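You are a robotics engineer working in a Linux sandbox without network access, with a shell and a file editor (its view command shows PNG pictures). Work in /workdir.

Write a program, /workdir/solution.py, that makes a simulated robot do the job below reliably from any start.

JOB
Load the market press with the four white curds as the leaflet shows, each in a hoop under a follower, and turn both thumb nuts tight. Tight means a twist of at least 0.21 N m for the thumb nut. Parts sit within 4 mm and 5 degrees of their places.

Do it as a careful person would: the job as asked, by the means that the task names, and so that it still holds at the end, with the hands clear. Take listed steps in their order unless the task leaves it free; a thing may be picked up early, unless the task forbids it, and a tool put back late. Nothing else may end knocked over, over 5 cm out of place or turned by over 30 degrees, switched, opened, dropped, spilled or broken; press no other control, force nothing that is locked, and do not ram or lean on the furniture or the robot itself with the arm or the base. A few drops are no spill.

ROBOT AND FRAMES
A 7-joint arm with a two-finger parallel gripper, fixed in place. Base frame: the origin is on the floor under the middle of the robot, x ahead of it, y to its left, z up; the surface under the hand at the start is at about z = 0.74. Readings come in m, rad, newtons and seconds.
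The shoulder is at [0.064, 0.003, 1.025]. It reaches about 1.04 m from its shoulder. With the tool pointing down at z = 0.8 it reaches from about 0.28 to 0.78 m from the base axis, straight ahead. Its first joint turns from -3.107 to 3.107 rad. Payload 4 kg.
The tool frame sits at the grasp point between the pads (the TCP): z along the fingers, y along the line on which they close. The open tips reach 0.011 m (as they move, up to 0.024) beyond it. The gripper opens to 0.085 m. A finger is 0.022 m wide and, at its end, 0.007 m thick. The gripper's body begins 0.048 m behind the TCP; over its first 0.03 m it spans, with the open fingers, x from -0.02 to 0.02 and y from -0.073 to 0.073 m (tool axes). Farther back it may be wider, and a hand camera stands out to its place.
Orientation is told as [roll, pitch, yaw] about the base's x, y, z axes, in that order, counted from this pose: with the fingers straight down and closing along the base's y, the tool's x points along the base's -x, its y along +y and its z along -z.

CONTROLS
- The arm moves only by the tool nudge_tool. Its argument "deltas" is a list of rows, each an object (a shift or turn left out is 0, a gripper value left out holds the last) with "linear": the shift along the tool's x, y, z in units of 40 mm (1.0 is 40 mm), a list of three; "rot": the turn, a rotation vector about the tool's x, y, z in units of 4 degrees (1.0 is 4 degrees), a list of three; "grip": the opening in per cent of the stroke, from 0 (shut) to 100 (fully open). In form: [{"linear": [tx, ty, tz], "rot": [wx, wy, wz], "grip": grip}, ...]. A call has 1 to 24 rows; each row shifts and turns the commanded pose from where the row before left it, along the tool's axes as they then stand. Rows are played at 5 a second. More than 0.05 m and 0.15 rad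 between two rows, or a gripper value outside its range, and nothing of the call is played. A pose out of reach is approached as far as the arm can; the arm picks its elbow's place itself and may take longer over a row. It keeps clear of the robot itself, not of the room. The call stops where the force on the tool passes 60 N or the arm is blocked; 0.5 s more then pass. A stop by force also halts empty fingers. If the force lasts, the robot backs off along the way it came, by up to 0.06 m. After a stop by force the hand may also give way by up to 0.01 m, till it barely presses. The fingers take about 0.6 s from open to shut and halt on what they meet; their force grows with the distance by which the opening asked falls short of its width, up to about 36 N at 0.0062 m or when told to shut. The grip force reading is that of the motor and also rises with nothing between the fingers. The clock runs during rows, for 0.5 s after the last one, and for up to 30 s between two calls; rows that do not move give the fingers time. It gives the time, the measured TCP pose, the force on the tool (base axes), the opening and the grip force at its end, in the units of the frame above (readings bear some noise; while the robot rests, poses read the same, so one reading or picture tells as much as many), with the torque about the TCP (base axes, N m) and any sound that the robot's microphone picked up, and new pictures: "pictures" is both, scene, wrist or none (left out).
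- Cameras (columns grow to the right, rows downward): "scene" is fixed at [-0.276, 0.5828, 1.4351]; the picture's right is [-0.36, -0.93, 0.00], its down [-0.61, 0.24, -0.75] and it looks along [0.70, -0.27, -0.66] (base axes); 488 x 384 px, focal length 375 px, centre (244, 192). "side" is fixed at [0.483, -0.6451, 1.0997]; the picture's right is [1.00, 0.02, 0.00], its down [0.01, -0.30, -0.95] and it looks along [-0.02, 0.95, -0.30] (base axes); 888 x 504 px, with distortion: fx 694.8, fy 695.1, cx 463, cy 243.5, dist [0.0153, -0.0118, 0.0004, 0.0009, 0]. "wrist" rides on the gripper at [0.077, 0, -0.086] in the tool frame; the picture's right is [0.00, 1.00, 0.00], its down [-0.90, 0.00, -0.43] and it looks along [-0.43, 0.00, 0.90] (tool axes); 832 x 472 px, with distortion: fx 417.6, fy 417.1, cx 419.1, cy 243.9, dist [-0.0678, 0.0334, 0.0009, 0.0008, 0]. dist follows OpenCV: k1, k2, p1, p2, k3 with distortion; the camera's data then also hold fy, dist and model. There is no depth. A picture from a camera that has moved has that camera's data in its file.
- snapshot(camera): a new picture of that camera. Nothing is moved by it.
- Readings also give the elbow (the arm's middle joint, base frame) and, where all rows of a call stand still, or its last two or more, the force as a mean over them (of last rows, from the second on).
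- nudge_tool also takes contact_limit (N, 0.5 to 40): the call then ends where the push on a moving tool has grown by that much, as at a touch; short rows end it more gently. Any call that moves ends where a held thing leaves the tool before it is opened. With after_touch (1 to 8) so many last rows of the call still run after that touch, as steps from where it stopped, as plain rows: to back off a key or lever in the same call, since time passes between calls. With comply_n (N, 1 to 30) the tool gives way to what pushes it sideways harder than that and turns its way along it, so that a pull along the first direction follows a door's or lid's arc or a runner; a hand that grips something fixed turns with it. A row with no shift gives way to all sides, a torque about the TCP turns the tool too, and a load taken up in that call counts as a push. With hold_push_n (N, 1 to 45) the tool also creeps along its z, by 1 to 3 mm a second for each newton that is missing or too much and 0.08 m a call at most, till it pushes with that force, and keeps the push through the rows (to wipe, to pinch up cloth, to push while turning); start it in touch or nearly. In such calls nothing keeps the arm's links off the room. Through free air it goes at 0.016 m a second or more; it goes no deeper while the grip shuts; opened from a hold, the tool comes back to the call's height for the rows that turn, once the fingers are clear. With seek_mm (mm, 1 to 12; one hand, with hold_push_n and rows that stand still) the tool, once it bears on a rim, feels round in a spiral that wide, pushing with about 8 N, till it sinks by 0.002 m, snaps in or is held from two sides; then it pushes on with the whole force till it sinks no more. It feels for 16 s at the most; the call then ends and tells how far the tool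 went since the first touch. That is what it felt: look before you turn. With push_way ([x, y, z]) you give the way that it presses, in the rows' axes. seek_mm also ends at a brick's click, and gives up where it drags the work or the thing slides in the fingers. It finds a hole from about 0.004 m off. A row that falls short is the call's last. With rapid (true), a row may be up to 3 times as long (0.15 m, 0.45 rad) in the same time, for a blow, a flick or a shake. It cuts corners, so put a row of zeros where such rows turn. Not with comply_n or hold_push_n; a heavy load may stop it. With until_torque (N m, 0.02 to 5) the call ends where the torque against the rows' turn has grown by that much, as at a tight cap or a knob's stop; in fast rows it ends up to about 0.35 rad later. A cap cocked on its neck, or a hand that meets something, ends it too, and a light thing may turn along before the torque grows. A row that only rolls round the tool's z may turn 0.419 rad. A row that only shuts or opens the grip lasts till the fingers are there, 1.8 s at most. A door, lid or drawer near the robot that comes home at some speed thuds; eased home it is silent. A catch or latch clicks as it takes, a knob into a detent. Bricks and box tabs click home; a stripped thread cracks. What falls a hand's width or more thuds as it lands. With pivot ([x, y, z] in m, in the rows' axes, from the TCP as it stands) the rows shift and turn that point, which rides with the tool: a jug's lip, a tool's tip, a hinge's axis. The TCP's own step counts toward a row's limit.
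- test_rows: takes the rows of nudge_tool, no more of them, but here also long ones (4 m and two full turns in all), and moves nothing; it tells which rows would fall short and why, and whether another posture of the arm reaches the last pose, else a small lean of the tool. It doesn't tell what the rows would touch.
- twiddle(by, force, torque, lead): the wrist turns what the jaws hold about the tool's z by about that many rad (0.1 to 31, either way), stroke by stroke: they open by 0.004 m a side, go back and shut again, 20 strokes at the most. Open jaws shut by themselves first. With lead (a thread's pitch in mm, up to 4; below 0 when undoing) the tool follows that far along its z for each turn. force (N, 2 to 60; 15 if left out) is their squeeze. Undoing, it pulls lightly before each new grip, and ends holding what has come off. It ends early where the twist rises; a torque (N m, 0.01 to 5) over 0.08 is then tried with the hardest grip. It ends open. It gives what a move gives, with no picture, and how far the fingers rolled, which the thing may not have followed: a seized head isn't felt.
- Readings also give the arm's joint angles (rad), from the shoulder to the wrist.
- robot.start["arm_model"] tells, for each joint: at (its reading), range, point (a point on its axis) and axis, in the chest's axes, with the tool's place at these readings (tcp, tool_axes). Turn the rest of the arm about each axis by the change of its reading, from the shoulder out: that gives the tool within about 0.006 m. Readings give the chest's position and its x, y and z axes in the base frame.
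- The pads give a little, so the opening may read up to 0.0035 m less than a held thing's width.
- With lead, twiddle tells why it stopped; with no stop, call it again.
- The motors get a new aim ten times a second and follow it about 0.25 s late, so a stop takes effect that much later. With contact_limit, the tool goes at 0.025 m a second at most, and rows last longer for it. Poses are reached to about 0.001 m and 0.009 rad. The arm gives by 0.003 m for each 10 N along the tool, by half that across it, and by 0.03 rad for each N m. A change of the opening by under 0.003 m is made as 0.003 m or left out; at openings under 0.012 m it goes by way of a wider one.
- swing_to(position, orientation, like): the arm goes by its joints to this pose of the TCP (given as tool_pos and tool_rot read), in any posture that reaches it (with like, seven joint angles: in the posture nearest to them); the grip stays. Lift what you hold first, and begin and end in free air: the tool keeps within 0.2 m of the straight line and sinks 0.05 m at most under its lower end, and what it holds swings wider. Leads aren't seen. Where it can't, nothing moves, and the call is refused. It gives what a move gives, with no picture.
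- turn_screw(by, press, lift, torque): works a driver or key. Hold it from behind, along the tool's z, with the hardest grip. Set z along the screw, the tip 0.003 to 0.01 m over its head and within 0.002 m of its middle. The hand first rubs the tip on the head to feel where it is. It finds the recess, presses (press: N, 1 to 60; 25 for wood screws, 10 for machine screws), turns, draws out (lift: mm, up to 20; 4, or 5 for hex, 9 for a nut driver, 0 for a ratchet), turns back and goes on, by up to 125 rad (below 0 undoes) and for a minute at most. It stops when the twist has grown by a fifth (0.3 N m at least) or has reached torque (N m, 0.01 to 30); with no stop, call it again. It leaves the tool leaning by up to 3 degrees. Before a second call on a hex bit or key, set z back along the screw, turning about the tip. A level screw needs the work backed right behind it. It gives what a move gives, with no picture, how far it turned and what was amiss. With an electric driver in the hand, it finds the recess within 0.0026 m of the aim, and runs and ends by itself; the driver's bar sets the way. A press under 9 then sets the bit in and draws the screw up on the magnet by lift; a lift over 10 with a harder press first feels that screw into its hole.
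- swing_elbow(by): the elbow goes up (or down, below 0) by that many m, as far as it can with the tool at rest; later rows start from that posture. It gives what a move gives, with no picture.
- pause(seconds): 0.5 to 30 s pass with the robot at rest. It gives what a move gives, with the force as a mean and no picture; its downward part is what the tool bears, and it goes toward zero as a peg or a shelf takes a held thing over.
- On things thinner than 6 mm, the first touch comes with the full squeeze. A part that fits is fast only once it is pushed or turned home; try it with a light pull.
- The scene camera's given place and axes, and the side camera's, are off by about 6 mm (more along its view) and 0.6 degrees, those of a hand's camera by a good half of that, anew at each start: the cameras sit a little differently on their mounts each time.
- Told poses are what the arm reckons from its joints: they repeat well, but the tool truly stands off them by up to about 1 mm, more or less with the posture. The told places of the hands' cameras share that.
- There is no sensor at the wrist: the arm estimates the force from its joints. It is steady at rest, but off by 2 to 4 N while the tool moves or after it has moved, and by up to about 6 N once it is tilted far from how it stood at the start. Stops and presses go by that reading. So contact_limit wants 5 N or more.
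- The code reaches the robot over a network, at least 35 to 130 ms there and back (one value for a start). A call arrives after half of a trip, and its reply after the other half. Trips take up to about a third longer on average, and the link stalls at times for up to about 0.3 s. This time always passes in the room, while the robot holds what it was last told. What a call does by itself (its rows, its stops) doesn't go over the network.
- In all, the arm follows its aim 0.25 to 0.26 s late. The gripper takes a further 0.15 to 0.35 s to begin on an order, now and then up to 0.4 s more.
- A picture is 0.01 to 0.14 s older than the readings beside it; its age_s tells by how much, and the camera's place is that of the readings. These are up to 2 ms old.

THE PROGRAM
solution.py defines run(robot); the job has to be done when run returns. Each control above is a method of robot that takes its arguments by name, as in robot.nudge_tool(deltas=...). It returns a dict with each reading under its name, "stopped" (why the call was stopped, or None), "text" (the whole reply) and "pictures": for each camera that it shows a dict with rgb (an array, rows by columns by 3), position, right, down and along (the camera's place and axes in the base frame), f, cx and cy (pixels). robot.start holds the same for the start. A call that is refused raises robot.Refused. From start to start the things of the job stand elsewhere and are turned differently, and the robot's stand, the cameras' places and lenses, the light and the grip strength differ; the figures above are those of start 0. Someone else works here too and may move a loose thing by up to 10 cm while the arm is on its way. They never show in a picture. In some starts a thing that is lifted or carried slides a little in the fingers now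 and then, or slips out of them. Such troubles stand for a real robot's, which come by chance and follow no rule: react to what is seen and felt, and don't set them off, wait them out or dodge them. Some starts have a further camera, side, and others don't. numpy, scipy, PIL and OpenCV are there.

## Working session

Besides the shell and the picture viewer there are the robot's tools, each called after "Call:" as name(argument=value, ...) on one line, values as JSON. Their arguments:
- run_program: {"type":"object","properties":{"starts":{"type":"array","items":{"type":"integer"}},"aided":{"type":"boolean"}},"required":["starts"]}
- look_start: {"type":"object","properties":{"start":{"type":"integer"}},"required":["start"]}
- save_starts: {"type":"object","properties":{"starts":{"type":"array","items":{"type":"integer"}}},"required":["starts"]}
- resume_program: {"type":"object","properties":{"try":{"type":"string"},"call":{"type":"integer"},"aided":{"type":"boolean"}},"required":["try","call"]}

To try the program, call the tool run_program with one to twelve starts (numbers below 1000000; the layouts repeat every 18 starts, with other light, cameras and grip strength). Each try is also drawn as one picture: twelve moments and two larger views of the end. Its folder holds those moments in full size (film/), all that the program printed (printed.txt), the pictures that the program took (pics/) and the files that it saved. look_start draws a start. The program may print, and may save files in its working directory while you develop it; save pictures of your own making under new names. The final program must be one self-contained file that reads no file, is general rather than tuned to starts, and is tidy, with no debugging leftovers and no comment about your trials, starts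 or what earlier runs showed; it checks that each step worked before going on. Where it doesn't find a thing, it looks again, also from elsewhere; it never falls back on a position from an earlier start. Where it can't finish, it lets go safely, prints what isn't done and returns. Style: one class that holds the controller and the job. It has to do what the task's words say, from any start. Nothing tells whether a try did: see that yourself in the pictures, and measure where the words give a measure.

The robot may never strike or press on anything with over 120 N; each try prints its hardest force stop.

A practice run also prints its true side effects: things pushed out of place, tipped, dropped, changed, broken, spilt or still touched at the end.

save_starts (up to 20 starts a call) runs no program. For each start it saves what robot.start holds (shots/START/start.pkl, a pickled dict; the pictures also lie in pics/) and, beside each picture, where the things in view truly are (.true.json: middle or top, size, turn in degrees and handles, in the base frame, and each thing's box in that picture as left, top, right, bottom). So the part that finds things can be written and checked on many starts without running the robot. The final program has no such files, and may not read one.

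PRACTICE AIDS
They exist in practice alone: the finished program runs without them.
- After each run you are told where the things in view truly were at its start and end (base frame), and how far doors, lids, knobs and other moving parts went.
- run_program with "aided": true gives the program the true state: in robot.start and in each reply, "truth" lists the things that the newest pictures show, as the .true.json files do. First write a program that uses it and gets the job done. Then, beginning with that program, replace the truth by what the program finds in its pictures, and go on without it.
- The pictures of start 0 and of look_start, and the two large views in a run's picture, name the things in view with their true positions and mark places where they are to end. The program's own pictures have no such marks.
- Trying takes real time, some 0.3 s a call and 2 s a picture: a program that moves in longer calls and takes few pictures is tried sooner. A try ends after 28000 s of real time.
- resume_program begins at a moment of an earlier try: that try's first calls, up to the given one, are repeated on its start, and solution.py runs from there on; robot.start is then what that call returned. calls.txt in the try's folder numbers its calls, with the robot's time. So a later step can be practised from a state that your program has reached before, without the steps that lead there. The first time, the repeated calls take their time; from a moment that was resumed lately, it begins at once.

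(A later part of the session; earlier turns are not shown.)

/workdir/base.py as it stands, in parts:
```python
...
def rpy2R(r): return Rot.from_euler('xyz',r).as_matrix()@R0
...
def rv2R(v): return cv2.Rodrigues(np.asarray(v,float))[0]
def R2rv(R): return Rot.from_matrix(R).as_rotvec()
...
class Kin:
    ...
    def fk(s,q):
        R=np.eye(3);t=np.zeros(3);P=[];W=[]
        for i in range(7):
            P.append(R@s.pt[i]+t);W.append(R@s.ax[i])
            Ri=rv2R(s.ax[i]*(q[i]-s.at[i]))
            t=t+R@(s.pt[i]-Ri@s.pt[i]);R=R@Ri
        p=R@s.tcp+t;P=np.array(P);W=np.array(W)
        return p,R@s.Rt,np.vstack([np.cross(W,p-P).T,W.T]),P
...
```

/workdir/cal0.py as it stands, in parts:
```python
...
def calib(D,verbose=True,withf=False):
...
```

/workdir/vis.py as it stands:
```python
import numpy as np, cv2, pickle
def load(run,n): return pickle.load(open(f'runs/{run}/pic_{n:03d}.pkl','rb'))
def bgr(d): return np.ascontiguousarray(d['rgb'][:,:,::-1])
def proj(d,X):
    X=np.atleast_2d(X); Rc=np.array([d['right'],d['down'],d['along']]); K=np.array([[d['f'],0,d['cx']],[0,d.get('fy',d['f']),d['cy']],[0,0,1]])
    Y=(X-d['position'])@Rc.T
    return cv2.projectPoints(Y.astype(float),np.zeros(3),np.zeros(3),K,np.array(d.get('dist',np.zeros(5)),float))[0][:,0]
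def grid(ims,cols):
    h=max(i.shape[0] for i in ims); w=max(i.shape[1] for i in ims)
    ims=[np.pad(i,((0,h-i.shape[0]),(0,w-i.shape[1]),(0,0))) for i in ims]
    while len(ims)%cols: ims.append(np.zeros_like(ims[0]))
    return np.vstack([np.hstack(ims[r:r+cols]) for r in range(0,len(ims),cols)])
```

Call:
run_program(starts=[0], aided=true)

```text
start 0: the program ran to its end; ended at 127 s after 89 calls; force stops 0; side effects: none; picture: runs/004_start0/film.png
truly, at the start (base frame, m): press stand middle [0.432, 0.246, 0.85], turned 142.0 degrees; drain plank middle [0.684, 0.037, 0.76], turned 45.0 degrees; cheese hoop middle [0.245, 0.637, 0.777], turned -50.0 degrees; white curd middle [0.546, -0.007, 0.769], turned -132.0 degrees; wooden follower middle [0.37, 0.47, 0.765], turned 17.0 degrees; cheese hoop middle [0.169, 0.567, 0.777], turned -47.0 degrees; white curd middle [0.52, 0.055, 0.769], turned 143.0 degrees; wooden follower middle [0.289, 0.439, 0.765], turned -47.0 degrees; drain plank middle [0.745, -0.024, 0.76], turned 45.0 degrees; cheese hoop middle [0.347, 0.583, 0.774], turned 95.0 degrees; white curd middle [0.628, 0.097, 0.769], turned -101.0 degrees; wooden follower middle [0.242, 0.369, 0.765], turned -133.0 degrees; cheese hoop middle [0.214, 0.501, 0.777], turned -121.0 degrees; white curd middle [0.645, 0.217, 0.765], turned -20.0 degrees; wooden follower middle [0.166, 0.444, 0.765], turned -47.0 degrees; pressing bar middle [0.113, 0.395, 0.76], turned -47.0 degrees
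truly, at the end (base frame, m): press stand middle [0.432, 0.246, 0.85], turned 142.0 degrees; drain plank middle [0.684, 0.037, 0.76], turned 45.0 degrees; cheese hoop middle [0.245, 0.637, 0.777], turned -50.0 degrees; white curd middle [0.546, -0.007, 0.769], turned -132.0 degrees; wooden follower middle [0.37, 0.47, 0.765], turned 17.0 degrees; cheese hoop middle [0.169, 0.567, 0.777], turned -47.0 degrees; white curd middle [0.52, 0.055, 0.769], turned 143.0 degrees; wooden follower middle [0.289, 0.439, 0.765], turned -47.0 degrees; drain plank middle [0.745, -0.024, 0.76], turned 45.0 degrees; cheese hoop middle [0.347, 0.583, 0.774], turned 95.0 degrees; white curd middle [0.628, 0.097, 0.769], turned -101.0 degrees; wooden follower middle [0.242, 0.369, 0.765], turned -133.0 degrees; cheese hoop middle [0.214, 0.501, 0.777], turned -121.0 degrees; white curd middle [0.645, 0.217, 0.765], turned -20.0 degrees; wooden follower middle [0.166, 0.444, 0.765], turned -47.0 degrees; pressing bar middle [0.113, 0.395, 0.76], turned -47.0 degrees
```

```bash
cd /workdir; grep -v '^pic' runs/004_start0/log.txt | cut -c1-130 | head -50; python3 -c "
from cal0 import *
D=[load('004_start0',n) for n in range(22)]
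for d in D[:12]: 
    C=np.array([d['right'],d['down'],d['along']]).T
    print(np.round(d['R'].T@(d['position']-d['p']),4),np.round(R2rv(d['R'].T@C),4))
print(D[5]['truth'])
calib(D[3:10]);calib(D[:10]);calib(D[:10],withf=True)
" | cut -c1-600
```

```text
swing [0.54 0.   1.15] err [-0.3  0.1 -0.2] [-1.9  1.   2. ] None [-0.9, 1.9, 2.3] [-0.22, -0.12, 0.03] gap 0.0853 0.2 t 7.6 q [ 0
   wanted [-3.000e-03  1.770e-01  0.000e+00  1.372e+00 -1.000e-03  1.293e+00
  4.000e-03] 0.0001
go [0.4562 0.271  1.15  ] err [0.9 0.2 0.6] [ 3.8 -2.2 -3.8] None [-1.1, 0.9, -0.5] [-0.06, -0.21, 0.0] gap 0.0853 0.0 t 10.4 q [ 
arrive [ 457.1  271.2 1150.6] [-0.002, 0.304, -2.546] [-1.1, 0.9, -0.5] [-0.06, -0.21, 0.0] 0.0853 0.0 10.4 None
pause [ 457.4  269.8 1150.5] [0.0, 0.304, -2.546] [-1.0, 1.9, -0.4] [-0.2, -0.1, -0.05] 0.0853 0.0 11.5 None
pause [ 457.4  269.8 1150.4] [0.0, 0.304, -2.546] [-1.2, 1.8, -0.5] [-0.18, -0.13, -0.05] 0.0853 0.2 12.6 None
pause [ 457.4  269.8 1150.4] [0.0, 0.304, -2.546] [-0.9, 1.8, -0.5] [-0.18, -0.09, -0.05] 0.0853 0.1 13.7 None
go [0.2339 0.4474 1.15  ] err [-0.5  0.4  0.4] [-5.8  4.3  3.2] None [0.0, 1.2, -1.0] [-0.09, -0.07, -0.1] gap 0.0853 0.1 t 15.7 q
arrive [ 233.4  447.8 1150.4] [-0.002, 0.293, -1.939] [0.0, 1.2, -1.0] [-0.09, -0.07, -0.1] 0.0853 0.1 15.7 None
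pause [ 233.6  447.1 1150.8] [-0.005, 0.295, -1.943] [-0.3, 1.8, -0.9] [-0.16, -0.13, -0.14] 0.0853 0.0 16.8 None
pause [ 233.6  447.1 1150.7] [-0.005, 0.295, -1.943] [-0.6, 1.9, -0.7] [-0.17, -0.15, -0.15] 0.0853 0.2 17.9 None
pause [ 233.6  447.1 1150.7] [-0.005, 0.295, -1.943] [-0.9, 1.8, -0.9] [-0.15, -0.19, -0.17] 0.0853 0.1 18.9 None
go [0.4314 0.2541 1.05  ] err [-0.4  2.4  0.6] [ 3.9 -2.2 -1.4] None [-0.1, 0.8, -0.4] [0.05, -0.03, -0.01] gap 0.0853 0.1 t 21.7 
zero [ 432.   255.9 1050.6] [-0.002, 0.004, -2.543] [0.1, 0.3, -0.1] [0.1, -0.01, 0.0] 0.0853 0.0 23.2 None
zero [ 432.1  255.9 1050.4] [-0.002, 0.004, -2.543] [0.3, 0.1, 0.0] [0.13, 0.01, 0.0] 0.0853 0.0 24.0 None
zero [ 432.   256.  1050.5] [-0.002, 0.004, -2.543] [0.2, 0.3, 0.1] [0.1, 0.0, 0.0] 0.0853 0.1 24.8 None
x+.3 [ 432.   255.9 1050.5] [-0.002, 0.004, -2.543] [0.2, 0.4, 0.0] [0.09, 0.0, 0.0] 0.0853 0.1 25.5 None
x+.3 [ 432.   255.9 1050.5] [-0.002, 0.004, -2.543] [0.1, 0.2, 0.1] [0.11, -0.01, 0.0] 0.0853 0.2 26.3 None
x+.3 [ 432.   256.  1050.5] [-0.002, 0.004, -2.543] [0.1, 0.2, 0.0] [0.11, -0.02, 0.0] 0.0853 0.2 27.1 None
x+.3 [ 432.3  257.  1050.6] [-0.002, 0.004, -2.543] [0.2, 0.5, -0.2] [0.06, -0.01, -0.01] 0.0853 0.0 27.9 None
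z+20 [ 432.3  256.6 1030. ] [-0.002, 0.002, -2.543] [0.2, 1.4, 0.4] [-0.11, 0.03, 0.07] 0.0853 0.0 28.8 None
z-20 [ 432.4  256.4 1050.9] [-0.002, 0.004, -2.543] [-1.3, 1.2, -0.3] [0.01, -0.23, -0.05] 0.0853 0.1 29.8 None
z+20 [ 432.5  256.7 1030.4] [-0.002, 0.002, -2.543] [0.6, -0.4, 2.0] [0.16, 0.09, 0.03] 0.0853 0.1 30.8 None
z-20 [ 432.4  256.5 1050.5] [-0.002, 0.004, -2.543] [-0.6, 1.6, -0.2] [-0.13, -0.1, 0.05] 0.0853 0.0 31.7 None
z+20 [ 432.4  256.5 1030.3] [-0.002, 0.004, -2.543] [1.1, -1.1, 1.8] [0.18, 0.13, 0.12] 0.0853 0.1 32.7 None
z-20 [ 432.3  256.5 1050.7] [-0.002, 0.004, -2.543] [-0.6, 0.5, 0.6] [0.08, -0.05, -0.01] 0.0853 0.1 33.7 None
rx+2 [ 432.3  256.5 1050.4] [-0.002, 0.004, -2.543] [-0.7, 0.3, 0.4] [0.1, -0.07, -0.01] 0.0853 0.1 34.4 None
rx+2 [ 432.3  256.5 1050.4] [-0.002, 0.004, -2.543] [-0.8, 0.4, 0.7] [0.09, -0.09, -0.01] 0.0853 0.1 35.2 None
rx+2 [ 432.3  256.5 1050.5] [-0.002, 0.004, -2.543] [-0.8, 0.5, 0.6] [0.08, -0.09, -0.01] 0.0853 0.0 36.0 None
go [0.432 0.246 1.05 ] err [0.1 0.4 0.7] [ 4.8 -2.3  1. ] None [-1.8, 0.8, -0.1] [0.02, -0.34, -0.03] gap 0.0853 0.1 t 39.9 q [ 0.
p [ 432.4  246.2 1050.3] [-0.002, -0.003, 1.503] [-1.9, 1.1, 0.0] [-0.01, -0.35, -0.03] 0.0853 0.1 41.0 None
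go [0.432 0.246 1.05 ] err [-0.1 -0.1  0.3] [-0.2  3.6 -1. ] None [-1.5, 0.0, -1.5] [0.04, -0.18, -0.14] gap 0.0853 0.1 t 43.3 q [
p [ 431.9  245.9 1050.4] [0.002, -0.003, 2.599] [-1.0, -0.2, -1.4] [0.07, -0.09, -0.13] 0.0853 0.1 44.3 None
go [0.432 0.246 1.05 ] err [ 0.  -0.5  0.6] [ 1.1 -1.7  2.2] None [-1.0, 1.9, -0.3] [-0.21, -0.06, 0.02] gap 0.0853 0.0 t 46.8 q [
p [ 431.9  245.6 1050.8] [0.0, 0.002, -2.545] [-0.9, 1.9, -0.4] [-0.21, -0.06, 0.02] 0.0853 0.0 47.9 None
go [0.5183 0.3048 1.0261] err [-14.9  -9.6   3.8] [ 49.5 -69.1   1.4] None [-0.5, -0.3, 1.2] [0.22, -0.06, -0.03] gap 0.0853 0.0 t
p [ 503.4  295.1 1030.1] [-0.002, -0.365, -2.541] [-0.5, -0.2, 1.0] [0.2, -0.06, -0.03] 0.0853 0.0 51.1 None
go [0.3734 0.206  1.0393] err [-0.2 -0.1  0.3] [-2.1 -0.3  0.6] None [-0.3, 2.9, -0.4] [-0.16, -0.06, -0.19] gap 0.0853 0.1 t 53.3
p [ 373.4  205.8 1039.1] [0.0, 0.297, -2.541] [-1.1, 2.1, 0.0] [-0.09, -0.17, -0.18] 0.0853 0.0 54.4 None
go [0.432 0.246 1.05 ] err [0.1 0.6 0.1] [ 0.6 -2.9  1.2] None [-0.3, -0.2, 1.3] [0.28, -0.18, 0.02] gap 0.0853 0.0 t 56.8 q [ 0.5
p [ 432.   246.4 1050.3] [0.004, 0.0, -1.386] [-0.3, -0.2, 1.1] [0.28, -0.17, 0.02] 0.0853 0.1 57.9 None
go [0.432 0.246 1.05 ] err [0.  0.7 0.9] [-2.3  2.8  0.2] None [0.5, -0.1, 0.1] [0.14, 0.13, -0.2] gap 0.0853 0.0 t 60.1 q [ 0.412
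p [ 432.1  246.3 1050.6] [-0.004, 0.002, -0.286] [0.5, -0.2, 0.2] [0.14, 0.13, -0.19] 0.0853 0.1 61.2 None
go [0.432 0.246 1.05 ] err [-0.1  0.3  0.4] [6.3 0.9 2.2] None [-1.0, 0.7, 0.6] [-0.02, -0.13, 0.03] gap 0.0853 0.0 t 65.5 q [ 0.7
go [0.684 0.037 0.86 ] err [ 0.5 -0.8  0.4] [-5.4  5.3 -3. ] None [-0.4, 1.4, 0.4] [-0.18, -0.08, 0.01] gap 0.0853 0.0 t 69.6 q [ 
go [0.684 0.037 0.86 ] err [ 0.5 -0.8 -0.4] [-2.  -2.   3.2] None [0.3, 0.1, 1.2] [0.03, 0.03, -0.02] gap 0.0853 0.0 t 74.2 q [ 0.
go [0.684 0.037 0.86 ] err [ 0.6 -0.6 -0.2] [-1.4 -2.5  0.2] None [-0.3, -0.3, 0.8] [0.19, -0.1, 0.0] gap 0.0853 0.0 t 78.7 q [ 0.
go [0.54 0.03 0.86] err [11.4  0.3 -0.7] [   5.4   -0.5 -200. ] None [0.4, 0.0, 0.6] [0.11, 0.19, -0.02] gap 0.0853 0.1 t 84.4 q [
go [0.54 0.03 0.86] err [11.2  0.7 -0.6] [ 1.00e+00  3.30e+00 -2.14e+03] None [0.3, 0.0, 0.6] [0.09, 0.17, -0.02] gap 0.0853 0.1 t
[ 0.0777  0.001  -0.087 ] [-0.3478 -0.3496  1.5449]
[ 0.0774  0.0012 -0.087 ] [-0.3489 -0.3498  1.5441]
[ 0.0767  0.0008 -0.0873] [-0.3492 -0.3479  1.5429]
[ 0.0777 -0.0005 -0.0871] [-0.3503 -0.3496  1.544 ]
[ 0.0776  0.0005 -0.0871] [-0.3477 -0.3501  1.5437]
[ 0.0764  0.0009 -0.0867] [-0.3488 -0.3484  1.5431]
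[ 0.0762  0.0009 -0.0867] [-0.3475 -0.3492  1.545 ]
[ 0.0767  0.001  -0.087 ] [-0.3502 -0.3485  1.5444]
[ 0.0757  0.0002 -0.0867] [-0.3488 -0.349   1.5432]
[ 0.0761 -0.0007 -0.087 ] [-0.35   -0.3494  1.5435]
[ 0.077  -0.0005 -0.087 ] [-0.3482 -0.35    1.5448]
[ 0.0776  0.0008 -0.087 ] [-0.3492 -0.3492  1.5451]
[{'name': 'press stand', 'centre': [0.432, 0.246, 0.85], 'size': [0.28, 0.13, 0.22], 'yaw': 142.0, 'tilt': 0, 'foot_top_z': [0.74, 0.96]}, {'name': 'drain plank', 'centre': [0.684, 0.037, 0.76], 'size': [0.23, 0.056, 0.02], 'yaw': 45.0, 'tilt': 0, 'foot_top_z': [0.75, 0.77]}, {'name': 'cheese hoop', 'centre': [0.245, 0.637, 0.777], 'size': [0.056, 0.056, 0.054], 'yaw': -50.0, 'tilt': 0, 'foot_top_z': [0.75, 0.804]}, {'name': 'white curd', 'centre': [0.546, -0.007, 0.769], 'size': [0.046, 0.046, 0.038], 'yaw': -132.0, 'tilt': 0, 'foot_top_z': [0.75, 0.788]}, {'name': 'wooden follower', 'centre'
2293 1462 0.6224043441713717 [-1.02  1.45 -6.11 -3.53 -4.92  1.28  0.  ] [ 0.11  1.49  6.77  0.29  0.34  0.61 12.  ]
z hist [ 38  67  94 187 198 128  70  56  38  44  14  19  14  17  12]
(0, 1) 145 0.12 0.69 | (0, 2) 35 -0.51 0.82 | (0, 3) 21 -0.03 0.93 | (0, 4) 81 -0.25 0.8 | (0, 5) 71 0.05 0.6 | (0, 6) 145 -0.08 0.55 | (1, 2) 109 -0.02 0.7 | (1, 3) 30 -0.07 0.81 | (1, 4) 102 0.2 0.76 | (1, 5) 77 0.18 0.49 | (1, 6) 86 -0.1 0.68 | (2, 3) 118 0.15 0.72 | (2, 4) 152 -0.1 0.74 | (2, 5) 121 0.07 0.6 | (2, 6) 39 -0.04 0.85 | (3, 4) 40 0.19 0.87 | (3, 5) 41 0.22 0.76 | (4, 5) 108 0.36 0.78 | (4, 6) 98 -0.2 0.76 | (5, 6) 144 0.05 0.78 | 
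5359 3683 0.5058800699744734 [-1.64 -0.49  3.41 -3.87 -1.39 -5.85  0.  ] [ 0.06  0.11  0.15  0.18  0.1   0.09 12.  ]
z hist [ 27  45  81 147 362 647 589 319 137  86  84  70  38  40  30]
(0, 1) 173 0.17 0.61 | (0, 2) 91 0.12 0.36 | (0, 3) 122 -0.0 0.54 | (0, 4) 99 -0.02 0.59 | (0, 5) 48 -0.05 0.55 | (0, 6) 17 0.29 0.41 | (0, 7) 90 0.25 0.56 | (0, 8) 119 0.35 0.44 | (0, 9) 151 -0.04 0.5 | (1, 2) 195 -0.07 0.39 | (1, 3) 143 -0.23 0.78 | (1, 4) 167 -0.08 0.67 | (1, 5) 144 -0.05 0.8 | (1, 6) 42 0.92 0.91 | (1, 7) 153 0.02 0.82 | (1, 8) 174 0.0 0.59 | (1, 9) 108 -0.17 0.77 | (2, 3) 112 -0.11 0.55 | (2, 4) 156 0.12 0.44 | (2, 5) 29 0.0 0.7 | (2, 7) 51 -0.19 0.52 | (2, 8) 77 -0.14 0.44 | (2, 9) 122 -0.15 0.75 | (3, 4) 144 0.09 0.67 | (3, 5) 35 -0.5 0.83 | (3, 6) 21 0.08 0.94 | (3, 7)
5359 3693 0.5082947646349345 [-1.64 -0.6   2.98 -3.98 -1.38 -5.85 -1.22] [0.06 0.12 0.24 0.19 0.1  0.09 0.5 ]
z hist [ 22  52  87 154 408 655 569 286 131  90  80  68  41  37  32]
(0, 1) 173 0.16 0.61 | (0, 2) 91 0.12 0.36 | (0, 3) 122 -0.01 0.54 | (0, 4) 99 -0.02 0.58 | (0, 5) 48 -0.0 0.55 | (0, 6) 17 0.33 0.42 | (0, 7) 90 0.2 0.56 | (0, 8) 119 0.33 0.45 | (0, 9) 151 -0.05 0.51 | (1, 2) 195 -0.06 0.39 | (1, 3) 143 -0.24 0.79 | (1, 4) 167 -0.09 0.68 | (1, 5) 144 -0.05 0.8 | (1, 6) 42 0.93 0.91 | (1, 7) 153 -0.0 0.82 | (1, 8) 174 0.0 0.59 | (1, 9) 108 -0.2 0.78 | (2, 3) 112 -0.1 0.55 | (2, 4) 156 0.16 0.44 | (2, 5) 29 -0.0 0.69 | (2, 7) 51 -0.18 0.52 | (2, 8) 77 -0.14 0.43 | (2, 9) 122 -0.12 0.75 | (3, 4) 144 0.09 0.67 | (3, 5) 35 -0.51 0.82 | (3, 6) 21 0.1 0.94 | (3, 7)
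```

```bash
cd /workdir; python3 -c "
from cal0 import *
np.set_printoptions(suppress=True,linewidth=200)
D=[load('004_start0',n) for n in range(22)]
M=Rot.from_matrix([d['R'].T@np.array([d['right'],d['down'],d['along']]).T for d in D]).mean().as_matrix()
t=np.mean([d['R'].T@(d['position']-d['p']) for d in D],0); print(t,M)
K=Kin(pickle.load(open('shots/0/start.pkl','rb')))
for d in D: 
    C=np.array([d['right'],d['down'],d['along']]).T
    p,R=K.fk(d['q'])[:2]
    print(np.round((d['position']-d['p']-d['R']@t)*1000,1),np.round(R2rv(C@M.T@d['R'].T)*1000,1),'fk',np.round((p-d['p'])*1000,1),np.round(R2rv(R@d['R'].T)*1000,1),np.round(d['q'],2))
for s in range(18):
    st=pickle.load(open(f'shots/{s}/start.pkl','rb')); d=st['pictures']['wrist']; R=rpy2R(st['tool_rot']); C=np.array([d['right'],d['down'],d['along']]).T
    print(s,np.round(R.T@(d['position']-st['tool_pos']),4),np.round(R2rv(M.T@R.T@C)*1000,1),d['f'],d['fy'],d['cx'],d['cy'],d['dist'])
"; grep -v '^pic' runs/004_start0/log.txt | tail -14 | cut -c1-220
```

```text
[ 0.07691402  0.00016416 -0.08703606] [[-0.00152235 -0.90256787 -0.43054491]
 [ 0.99999884 -0.00139772 -0.00060577]
 [-0.00005503 -0.43054534  0.90256895]]
[ 0.7 -0.8  0.2] [ 0.9 -0.6 -0.8] fk [-0.3  0.1 -0.2] [ 2.2  0.2 -2.1] [ 0.02  0.18  0.03  1.37 -0.01  1.29  0.01]
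[ 0.9 -0.6  0.1] [ 0.1  0.4 -0.1] fk [-0.3  0.4  0.2] [0.5 1.9 0.6] [ 0.4   0.19 -0.25  1.36  0.06  1.29 -0.05]
[ 0.5 -0.5  0.2] [ 0.2 -1.4  1.1] fk [ 0.4  0.3 -0.3] [ 0.5 -0.7  1.7] [ 0.79  0.22 -0.53  1.35  0.14  1.31 -0.11]
[ 0.6 -0.8  0.1] [ 1.1  0.6 -0. ] fk [ 0.   0.7 -0.4] [1.9 1.4 0.6] [ 0.7   0.33  0.16  1.44 -0.06  1.37 -2.17]
[ 0.4 -0.7  0.1] [ 0.9 -0.9  0. ] fk [-0.1  0.6 -0.1] [ 1.1 -0.5  1.2] [ 0.56  0.34 -0.04  1.43  0.01  1.37 -1.13]
[ 0.  -0.9 -0.3] [ 0.1 -0.7  1.1] fk [-0.3 -0.1 -0.4] [-0.5  0.4  0.7] [ 0.41  0.35 -0.25  1.43  0.09  1.37 -0.06]
[-0.2 -1.1 -0. ] [ 0.7 -0.8 -1.2] fk [ 0.  -0.4  0.1] [-0.4 -0.9 -1.2] [ 0.6   0.9   0.07  0.56 -0.04  2.04  0.04]
[ 0.3 -0.8 -0.1] [-1.2 -0.6 -0.5] fk [ 0.5 -0.4  0. ] [-0.5 -0.1 -2.5] [ 0.6  -0.02  0.03  1.95 -0.01  0.92  0.03]
[ 0.2 -1.2 -0.3] [0.2 0.  0.8] fk [-0.4 -0.2 -0.5] [-0.8  1.8  0.6] [ 0.57  0.33 -0.02  1.44  0.01  1.37  1.17]
[ 0.6 -1.   0. ] [ 0.3 -0.8  0.5] fk [-0.5  0.7 -0.5] [0.2 1.4 2.2] [ 0.41  0.35 -0.25  1.42  0.09  1.38  2.19]
[ 0.6 -0.4 -0.1] [-0.4 -0.6 -1. ] fk [-0.5 -0.4 -0.7] [ 0.   1.2 -2.3] [ 0.34  0.98  0.69  1.04 -0.57  1.3  -1.68]
[ 0.7 -0.7  0. ] [-0.5  0.  -1.1] fk [0.5 1.  0.1] [ 0.5 -0.9 -0.7] [ 0.18  0.92  0.28  1.04 -0.24  1.21  0.08]
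[ 0.4 -0.9  0. ] [ 0.3 -1.  -0.7] fk [-0.5 -0.2 -0.2] [-0.1  0.2 -0. ] [ 0.    0.92 -0.13  1.03  0.12  1.2   1.73]
[ 0.5 -1.   0.1] [-0.2 -0.9 -0.1] fk [-0.1  0.3 -0.5] [-1.4 -0.2  0.6] [-0.51  1.58 -2.01  1.6   1.56  2.01  3.06]
[ 0.6 -1.   0. ] [-0.2 -0.8 -0.1] fk [-0.   0.3 -0.5] [-1.4 -0.2  0.6] [-0.51  1.58 -2.01  1.6   1.56  2.01  3.06]
[ 0.1 -1.   0.1] [0.3 0.1 0.9] fk [-0.3  0.3  0.1] [-1.1  0.3  0.9] [-0.61  1.21 -1.54  1.63  1.21  1.52  0.86]
[ 0.4 -0.7  0.2] [ 0.4 -1.1  0.7] fk [-0.  -0.1 -0.3] [-0.4  0.1  0.3] [ 1.06  0.77 -0.7   1.56  0.56  1.02 -2.56]
[ 0.2 -0.8  0.1] [ 1.  -1.3  0.5] fk [ 0.4  0.2 -0. ] [ 1.3 -1.8 -0.2] [ 0.88  0.96 -1.15  1.56  0.92  1.23 -0.89]
[ 0.3 -1.  -0.1] [ 0.3 -0.4 -0.3] fk [-0.3 -0.3 -0. ] [-0.1  0.3 -0. ] [ 0.82  1.17 -1.45  1.56  1.16  1.46  0.82]
[ 0.4 -0.8 -0.1] [ 1.5 -0.9  0. ] fk [-0.   0.  -0.5] [-0.2 -0.5 -0.8] [ 0.56  1.52 -1.94  1.64  1.48  1.93  3.06]
[ 0.8 -0.8  0.2] [ 1.1  0.  -0.4] fk [0.7 0.3 0.5] [ 2.2 -0.8 -1.7] [ 0.59  1.6  -2.05  1.64  1.56  2.05  3.06]
[ 0.5 -1.2  0.1] [ 1.3 -0.9  0.3] fk [ 0.4 -0.5 -0.7] [ 0.3 -0.9  0.9] [ 0.44  1.25 -1.59  1.64  1.25  1.57  1.08]
0 [ 0.0765 -0.0008 -0.0872] [0.5 0.1 0.4] 417.6 417.1 419.1 243.9 [-0.0678  0.0334  0.0009  0.0008  0.    ]
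1 [ 0.077  -0.0009 -0.0869] [ 1.4  1.5 -1.9] 417.6 417.1 419.1 243.9 [-0.0678  0.0334  0.0009  0.0008  0.    ]
2 [ 0.0768  0.0009 -0.0874] [-0.4  0.4 -2.1] 417.6 417.1 419.1 243.9 [-0.0678  0.0334  0.0009  0.0008  0.    ]
3 [ 0.0765  0.0004 -0.0867] [-0.4  0.6 -1.9] 417.6 417.1 419.1 243.9 [-0.0678  0.0334  0.0009  0.0008  0.    ]
4 [ 0.0767  0.0009 -0.0872] [ 0.4 -0.9 -2.5] 417.6 417.1 419.1 243.9 [-0.0678  0.0334  0.0009  0.0008  0.    ]
5 [ 0.0776 -0.0001 -0.0869] [-0.3  1.4 -1.5] 417.6 417.1 419.1 243.9 [-0.0678  0.0334  0.0009  0.0008  0.    ]
6 [ 0.0772  0.0006 -0.0868] [ 1.9  0.5 -2.7] 417.6 417.1 419.1 243.9 [-0.0678  0.0334  0.0009  0.0008  0.    ]
7 [ 0.0777  0.0001 -0.0867] [ 0.1 -0.2 -3. ] 417.6 417.1 419.1 243.9 [-0.0678  0.0334  0.0009  0.0008  0.    ]
8 [ 0.0763 -0.0012 -0.0871] [ 3.   0.6 -2.4] 417.6 417.1 419.1 243.9 [-0.0678  0.0334  0.0009  0.0008  0.    ]
9 [ 0.0767  0.001  -0.0871] [ 0.4  0.6 -0.3] 417.6 417.1 419.1 243.9 [-0.0678  0.0334  0.0009  0.0008  0.    ]
10 [ 0.0758  0.0006 -0.0871] [ 1.9 -0.2 -1.7] 417.6 417.1 419.1 243.9 [-0.0678  0.0334  0.0009  0.0008  0.    ]
11 [ 0.0776 -0.0002 -0.087 ] [ 1.7  2.5 -0.3] 417.6 417.1 419.1 243.9 [-0.0678  0.0334  0.0009  0.0008  0.    ]
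12 [ 0.0768  0.0006 -0.0869] [-0.   0.5 -1.8] 417.6 417.1 419.1 243.9 [-0.0678  0.0334  0.0009  0.0008  0.    ]
13 [ 0.0771  0.0009 -0.0868] [ 1.8  0.7 -0.9] 417.6 417.1 419.1 243.9 [-0.0678  0.0334  0.0009  0.0008  0.    ]
14 [ 0.0761 -0.0005 -0.0869] [ 0.5  3.  -2.9] 417.6 417.1 419.1 243.9 [-0.0678  0.0334  0.0009  0.0008  0.    ]
15 [ 0.0776 -0.0004 -0.0864] [-0.3  1.2 -0.8] 417.6 417.1 419.1 243.9 [-0.0678  0.0334  0.0009  0.0008  0.    ]
16 [ 0.0759  0.0006 -0.0873] [-0.2  1.1 -2.2] 417.6 417.1 419.1 243.9 [-0.0678  0.0334  0.0009  0.0008  0.    ]
17 [ 0.0776  0.     -0.0869] [-0.3  0.3 -2.3] 417.6 417.1 419.1 243.9 [-0.0678  0.0334  0.0009  0.0008  0.    ]
go [0.684 0.037 0.86 ] err [ 0.5 -0.8  0.4] [-5.4  5.3 -3. ] None [-0.4, 1.4, 0.4] [-0.18, -0.08, 0.01] gap 0.0853 0.0 t 69.6 q [ 0.342  0.977  0.693  1.037 -0.574  1.307 -1.682]
go [0.684 0.037 0.86 ] err [ 0.5 -0.8 -0.4] [-2.  -2.   3.2] None [0.3, 0.1, 1.2] [0.03, 0.03, -0.02] gap 0.0853 0.0 t 74.2 q [ 0.178  0.915  0.283  1.04  -0.237  1.213  0.082]
go [0.684 0.037 0.86 ] err [ 0.6 -0.6 -0.2] [-1.4 -2.5  0.2] None [-0.3, -0.3, 0.8] [0.19, -0.1, 0.0] gap 0.0853 0.0 t 78.7 q [ 0.     0.916 -0.134  1.03   0.115  1.201  1.735]
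go [0.54 0.03 0.86] err [11.4  0.3 -0.7] [   5.4   -0.5 -200. ] None [0.4, 0.0, 0.6] [0.11, 0.19, -0.02] gap 0.0853 0.1 t 84.4 q [-0.513  1.578 -2.016  1.595  1.566  2.011  3.06 ]
go [0.54 0.03 0.86] err [11.2  0.7 -0.6] [ 1.00e+00  3.30e+00 -2.14e+03] None [0.3, 0.0, 0.6] [0.09, 0.17, -0.02] gap 0.0853 0.1 t 86.3 q [-0.511  1.576 -2.012  1.595  1.564  2.011  3.058]
go [0.54 0.03 0.86] err [ 0.2 -0.8 -0.2] [-4.7  1.7 -0.8] None [-0.9, -0.1, 1.2] [0.05, -0.13, 0.0] gap 0.0853 0.0 t 91.4 q [-0.614  1.208 -1.536  1.63   1.21   1.522  0.859]
go [0.54 0.03 1.05] err [ 0.1 -0.8 -0.8] [ 6.3 -1.4 -0.8] None [-1.6, 1.8, 0.6] [-0.11, -0.2, -0.06] gap 0.0853 0.1 t 95.4 q [-0.59   0.806 -1.447  1.29   0.801  1.674 -0.236]
go [0.11 0.5  1.05] err [ 1.2  0.1 -0.4] [-5.   0.6  2.2] None [-0.2, 1.2, -0.7] [-0.06, -0.02, -0.06] gap 0.0853 0.1 t 99.8 q [ 0.892  0.787 -1.314  1.197  0.756  1.667 -0.562]
go [0.11 0.5  0.86] err [-1.2  0.8 -1. ] [-1.2 -1.6  1. ] None [-0.7, 0.6, 1.7] [0.04, 0.07, -0.01] gap 0.0853 0.0 t 104.3 q [ 1.063  0.77  -0.703  1.559  0.557  1.023 -2.564]
go [0.11 0.5  0.86] err [0.1 0.1 0.7] [3.7 2.1 0.2] None [-0.6, 2.7, 0.2] [-0.28, -0.19, -0.06] gap 0.0853 0.0 t 108.8 q [ 0.876  0.965 -1.15   1.559  0.92   1.23  -0.888]
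go [0.11 0.5  0.86] err [ 0.2 -0.4  0.2] [5.  2.1 1.2] None [-2.0, 1.3, 1.3] [0.01, -0.23, -0.1] gap 0.0853 0.0 t 113.3 q [ 0.82   1.166 -1.454  1.559  1.164  1.463  0.824]
go [0.27 0.43 0.86] err [-22.6  10.6   0.8] [  -2.7    2.9 -360. ] None [-0.2, -0.4, 1.8] [0.13, -0.03, 0.06] gap 0.0853 0.0 t 118.5 q [ 0.553  1.518 -1.939  1.639  1.485  1.934  3.065]
go [0.27 0.43 0.86] err [-24.   10.   -0.2] [   -3.3    -3.1 -2291. ] None [-0.3, 1.5, 0.2] [-0.08, -0.09, 0.01] gap 0.0853 0.1 t 120.6 q [ 0.593  1.597 -2.046  1.644  1.559  2.047  3.056]
go [0.27 0.43 0.86] err [0.5 0.6 0. ] [-1.9 -7.  -2.8] None [-1.1, 0.0, 1.1] [0.1, -0.13, -0.06] gap 0.0853 0.0 t 125.5 q [ 0.438  1.244 -1.588  1.641  1.25   1.569  1.075]
```

```bash
cd /workdir; cat > meas.py <<'E'
from vis import *
from base import *
from scipy.optimize import least_squares
np.set_printoptions(suppress=True,linewidth=200,precision=2)
X0=np.array([-1.64,-0.49,3.41,-3.87,-1.39,-5.85])*1e-3
class V:
    def __init__(s,d,x=X0):
        C=np.array([d['right'],d['down'],d['along']]).T
        s.C=Rot.from_matrix(C).as_matrix()@rv2R(x[3:6]); s.o=d['position']+C@x[:3]; s.d=d
        s.img=cv2.GaussianBlur(d['rgb'].astype(np.float32),(0,0),0.7)
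    def proj(s,X):
        d=s.d;Y=(np.atleast_2d(X)-s.o)@s.C; x=Y[:,0]/Y[:,2];y=Y[:,1]/Y[:,2];r=x*x+y*y;k=d['dist'];g=1+k[0]*r+k[1]*r*r
        return np.c_[d['f']*(x*g+2*k[2]*x*y+k[3]*(r+2*x*x))+d['cx'],d['fy']*(y*g+k[2]*(r+2*y*y)+2*k[3]*x*y)+d['cy']]
    def ray(s,uv):
        d=s.d;K=np.array([[d['f'],0,d['cx']],[0,d['fy'],d['cy']],[0,0,1]])
        u=cv2.undistortPoints(np.float64(uv).reshape(-1,1,2),K,d['dist'])[:,0]
        return np.c_[u,np.ones(len(u))]@s.C.T
    def ortho(s,c,ex,ey,w,h,res):
        a,b=np.meshgrid(np.arange(-w,w+1e-9,res),np.arange(-h,h+1e-9,res))
        uv=s.proj((np.array(c)+a[...,None]*ex+b[...,None]*ey).reshape(-1,3)).reshape(*a.shape,2).astype(np.float32)
        return cv2.remap(bgr(s.d),uv[...,0],uv[...,1],cv2.INTER_CUBIC)
def ticks(im,res,step=0.005):
    h,w=im.shape[:2]
    for k in range(-60,61):
        x=int(round(w//2+k*step/res)); y=int(round(h//2+k*step/res)); L=8 if k%2==0 else 3
        cv2.line(im,(x,h//2-L),(x,h//2+L),(255,0,0),1); cv2.line(im,(w//2-L,y),(w//2+L,y),(255,0,0),1)
    return im
E
python3 -c "
from meas import *
ex=np.array([np.cos(np.pi/4),np.sin(np.pi/4),0]);ey=np.array([-ex[1],ex[0],0])
ims=[]
for n in [10,11,12]:
    v=V(load('004_start0',n)); ims.append(ticks(v.ortho([0.684,0.037,0.766],ex,ey,0.125,0.035,0.00015),0.00015))
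cv2.imwrite('v/a.png',grid(ims,1))
"
```

```text
(no output)
```

View /workdir/v/a.png

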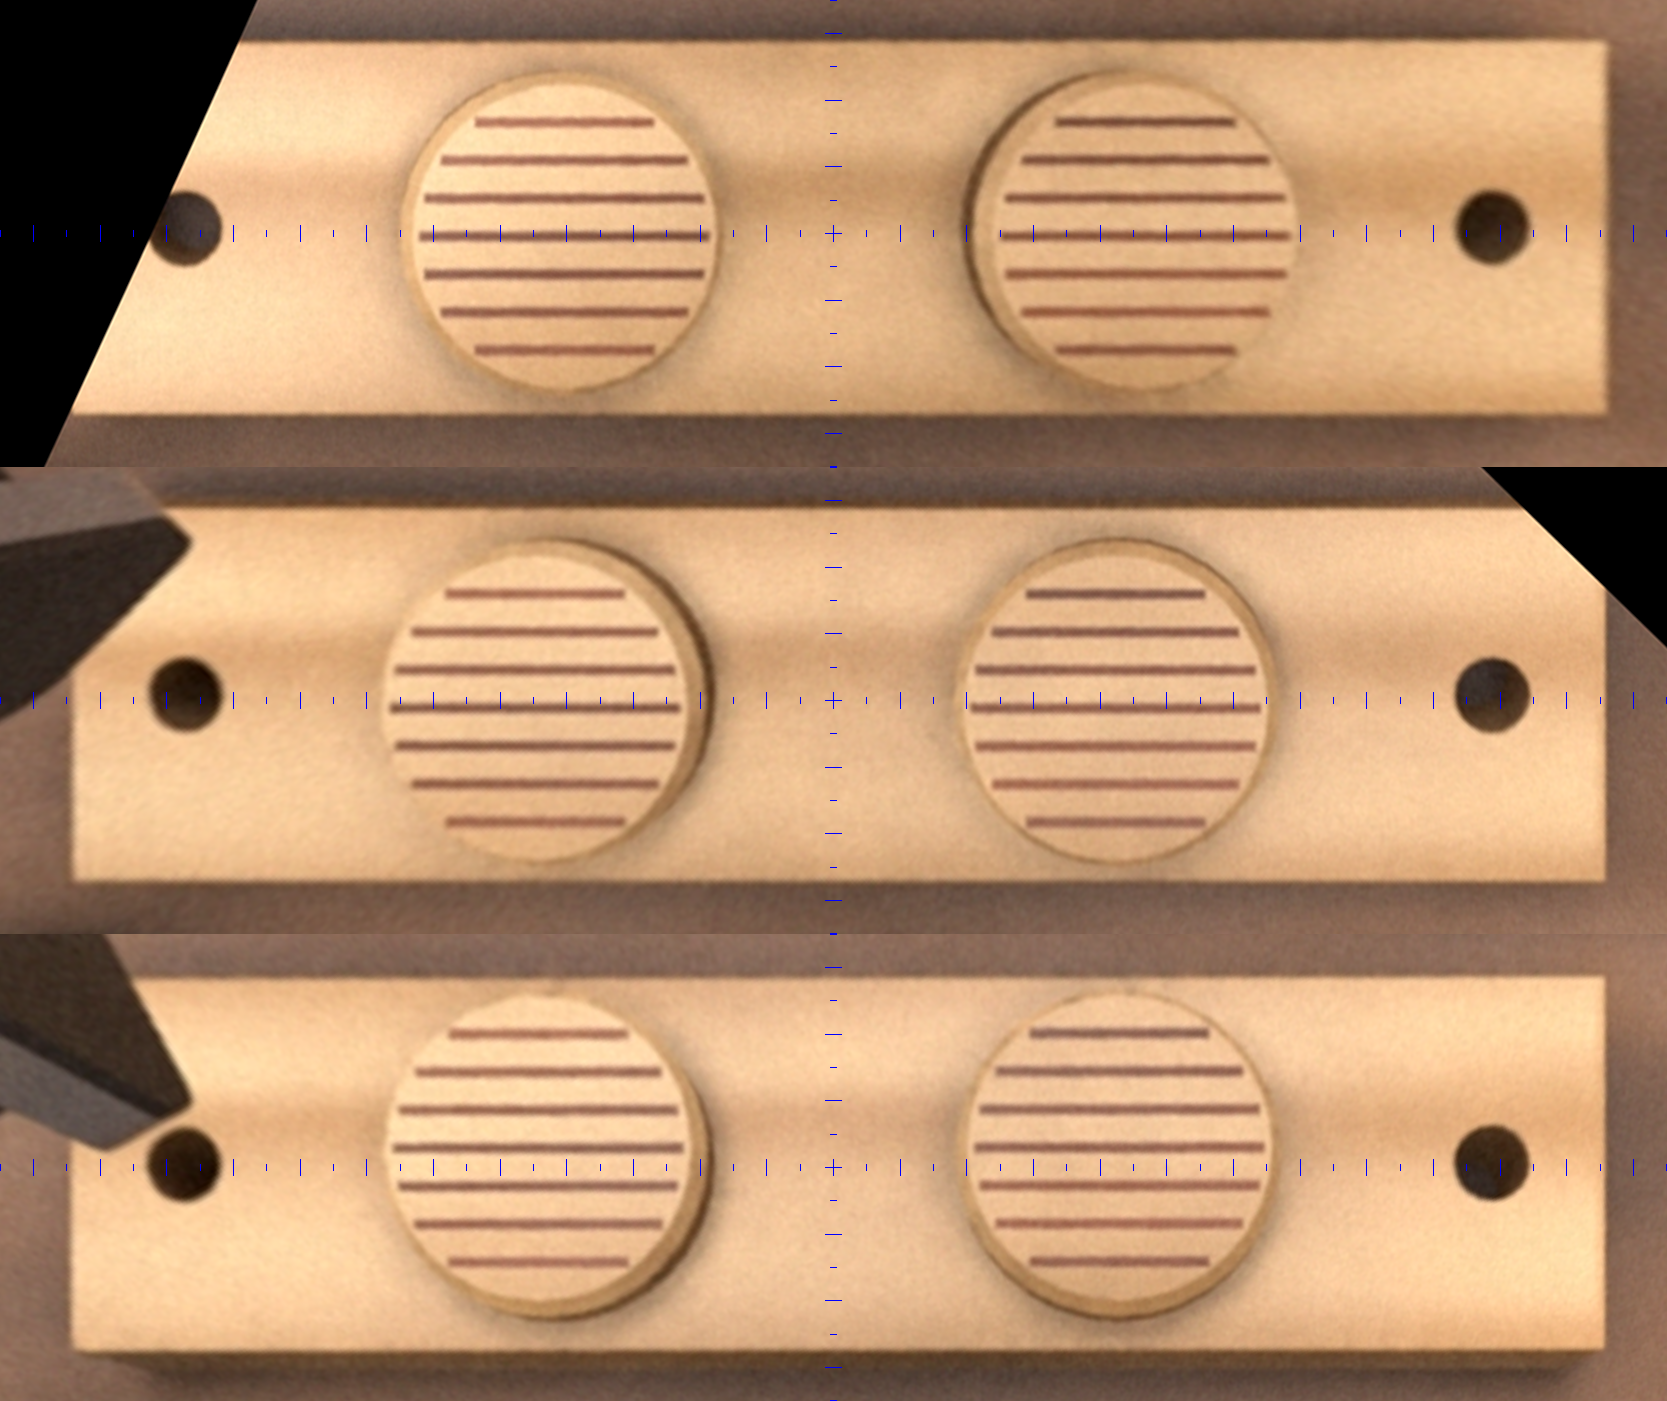

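```bash
cd /workdir; python3 -c "
from meas import *
ex=np.array([1.,0,0]);ey=np.array([0,1.,0])
ims=[]
def add(run,n,c,w=0.036,res=0.00018):
    v=V(load(run,n)); ims.append(ticks(v.ortho(c,ex,ey,w,w,res),res))
for r,n in [('003_start0',14),('003_start0',15),('004_start0',17),('004_start0',18)]: add(r,n,[0.214,0.501,0.804] if n in(14,) else [0.169,0.567,0.804])
for r,n in [('003_start0',15),('004_start0',17),('004_start0',19),('004_start0',21)]: add(r,n,[0.166,0.444,0.78] if n<18 else [0.289,0.439,0.78])
for r,n in [('003_start0',18),('004_start0',13),('004_start0',15),('004_start0',10)]: add(r,n,[0.628,0.097,0.788] if n in (18,10) else [0.546,-0.007,0.788])
v=V(load('003_start0',14)); r=v.ray([1291-832,630-472])[0]; c=v.o+r*(0.762-v.o[2])/r[2]; print(c*1000)
for r,n in [('003_start0',14),('003_start0',15),('004_start0',16),('004_start0',18)]: add(r,n,c,0.024,0.00012)
cv2.imwrite('v/a.png',grid(ims,4))
"
```

```text
[108.84 483.83 762.  ]
```

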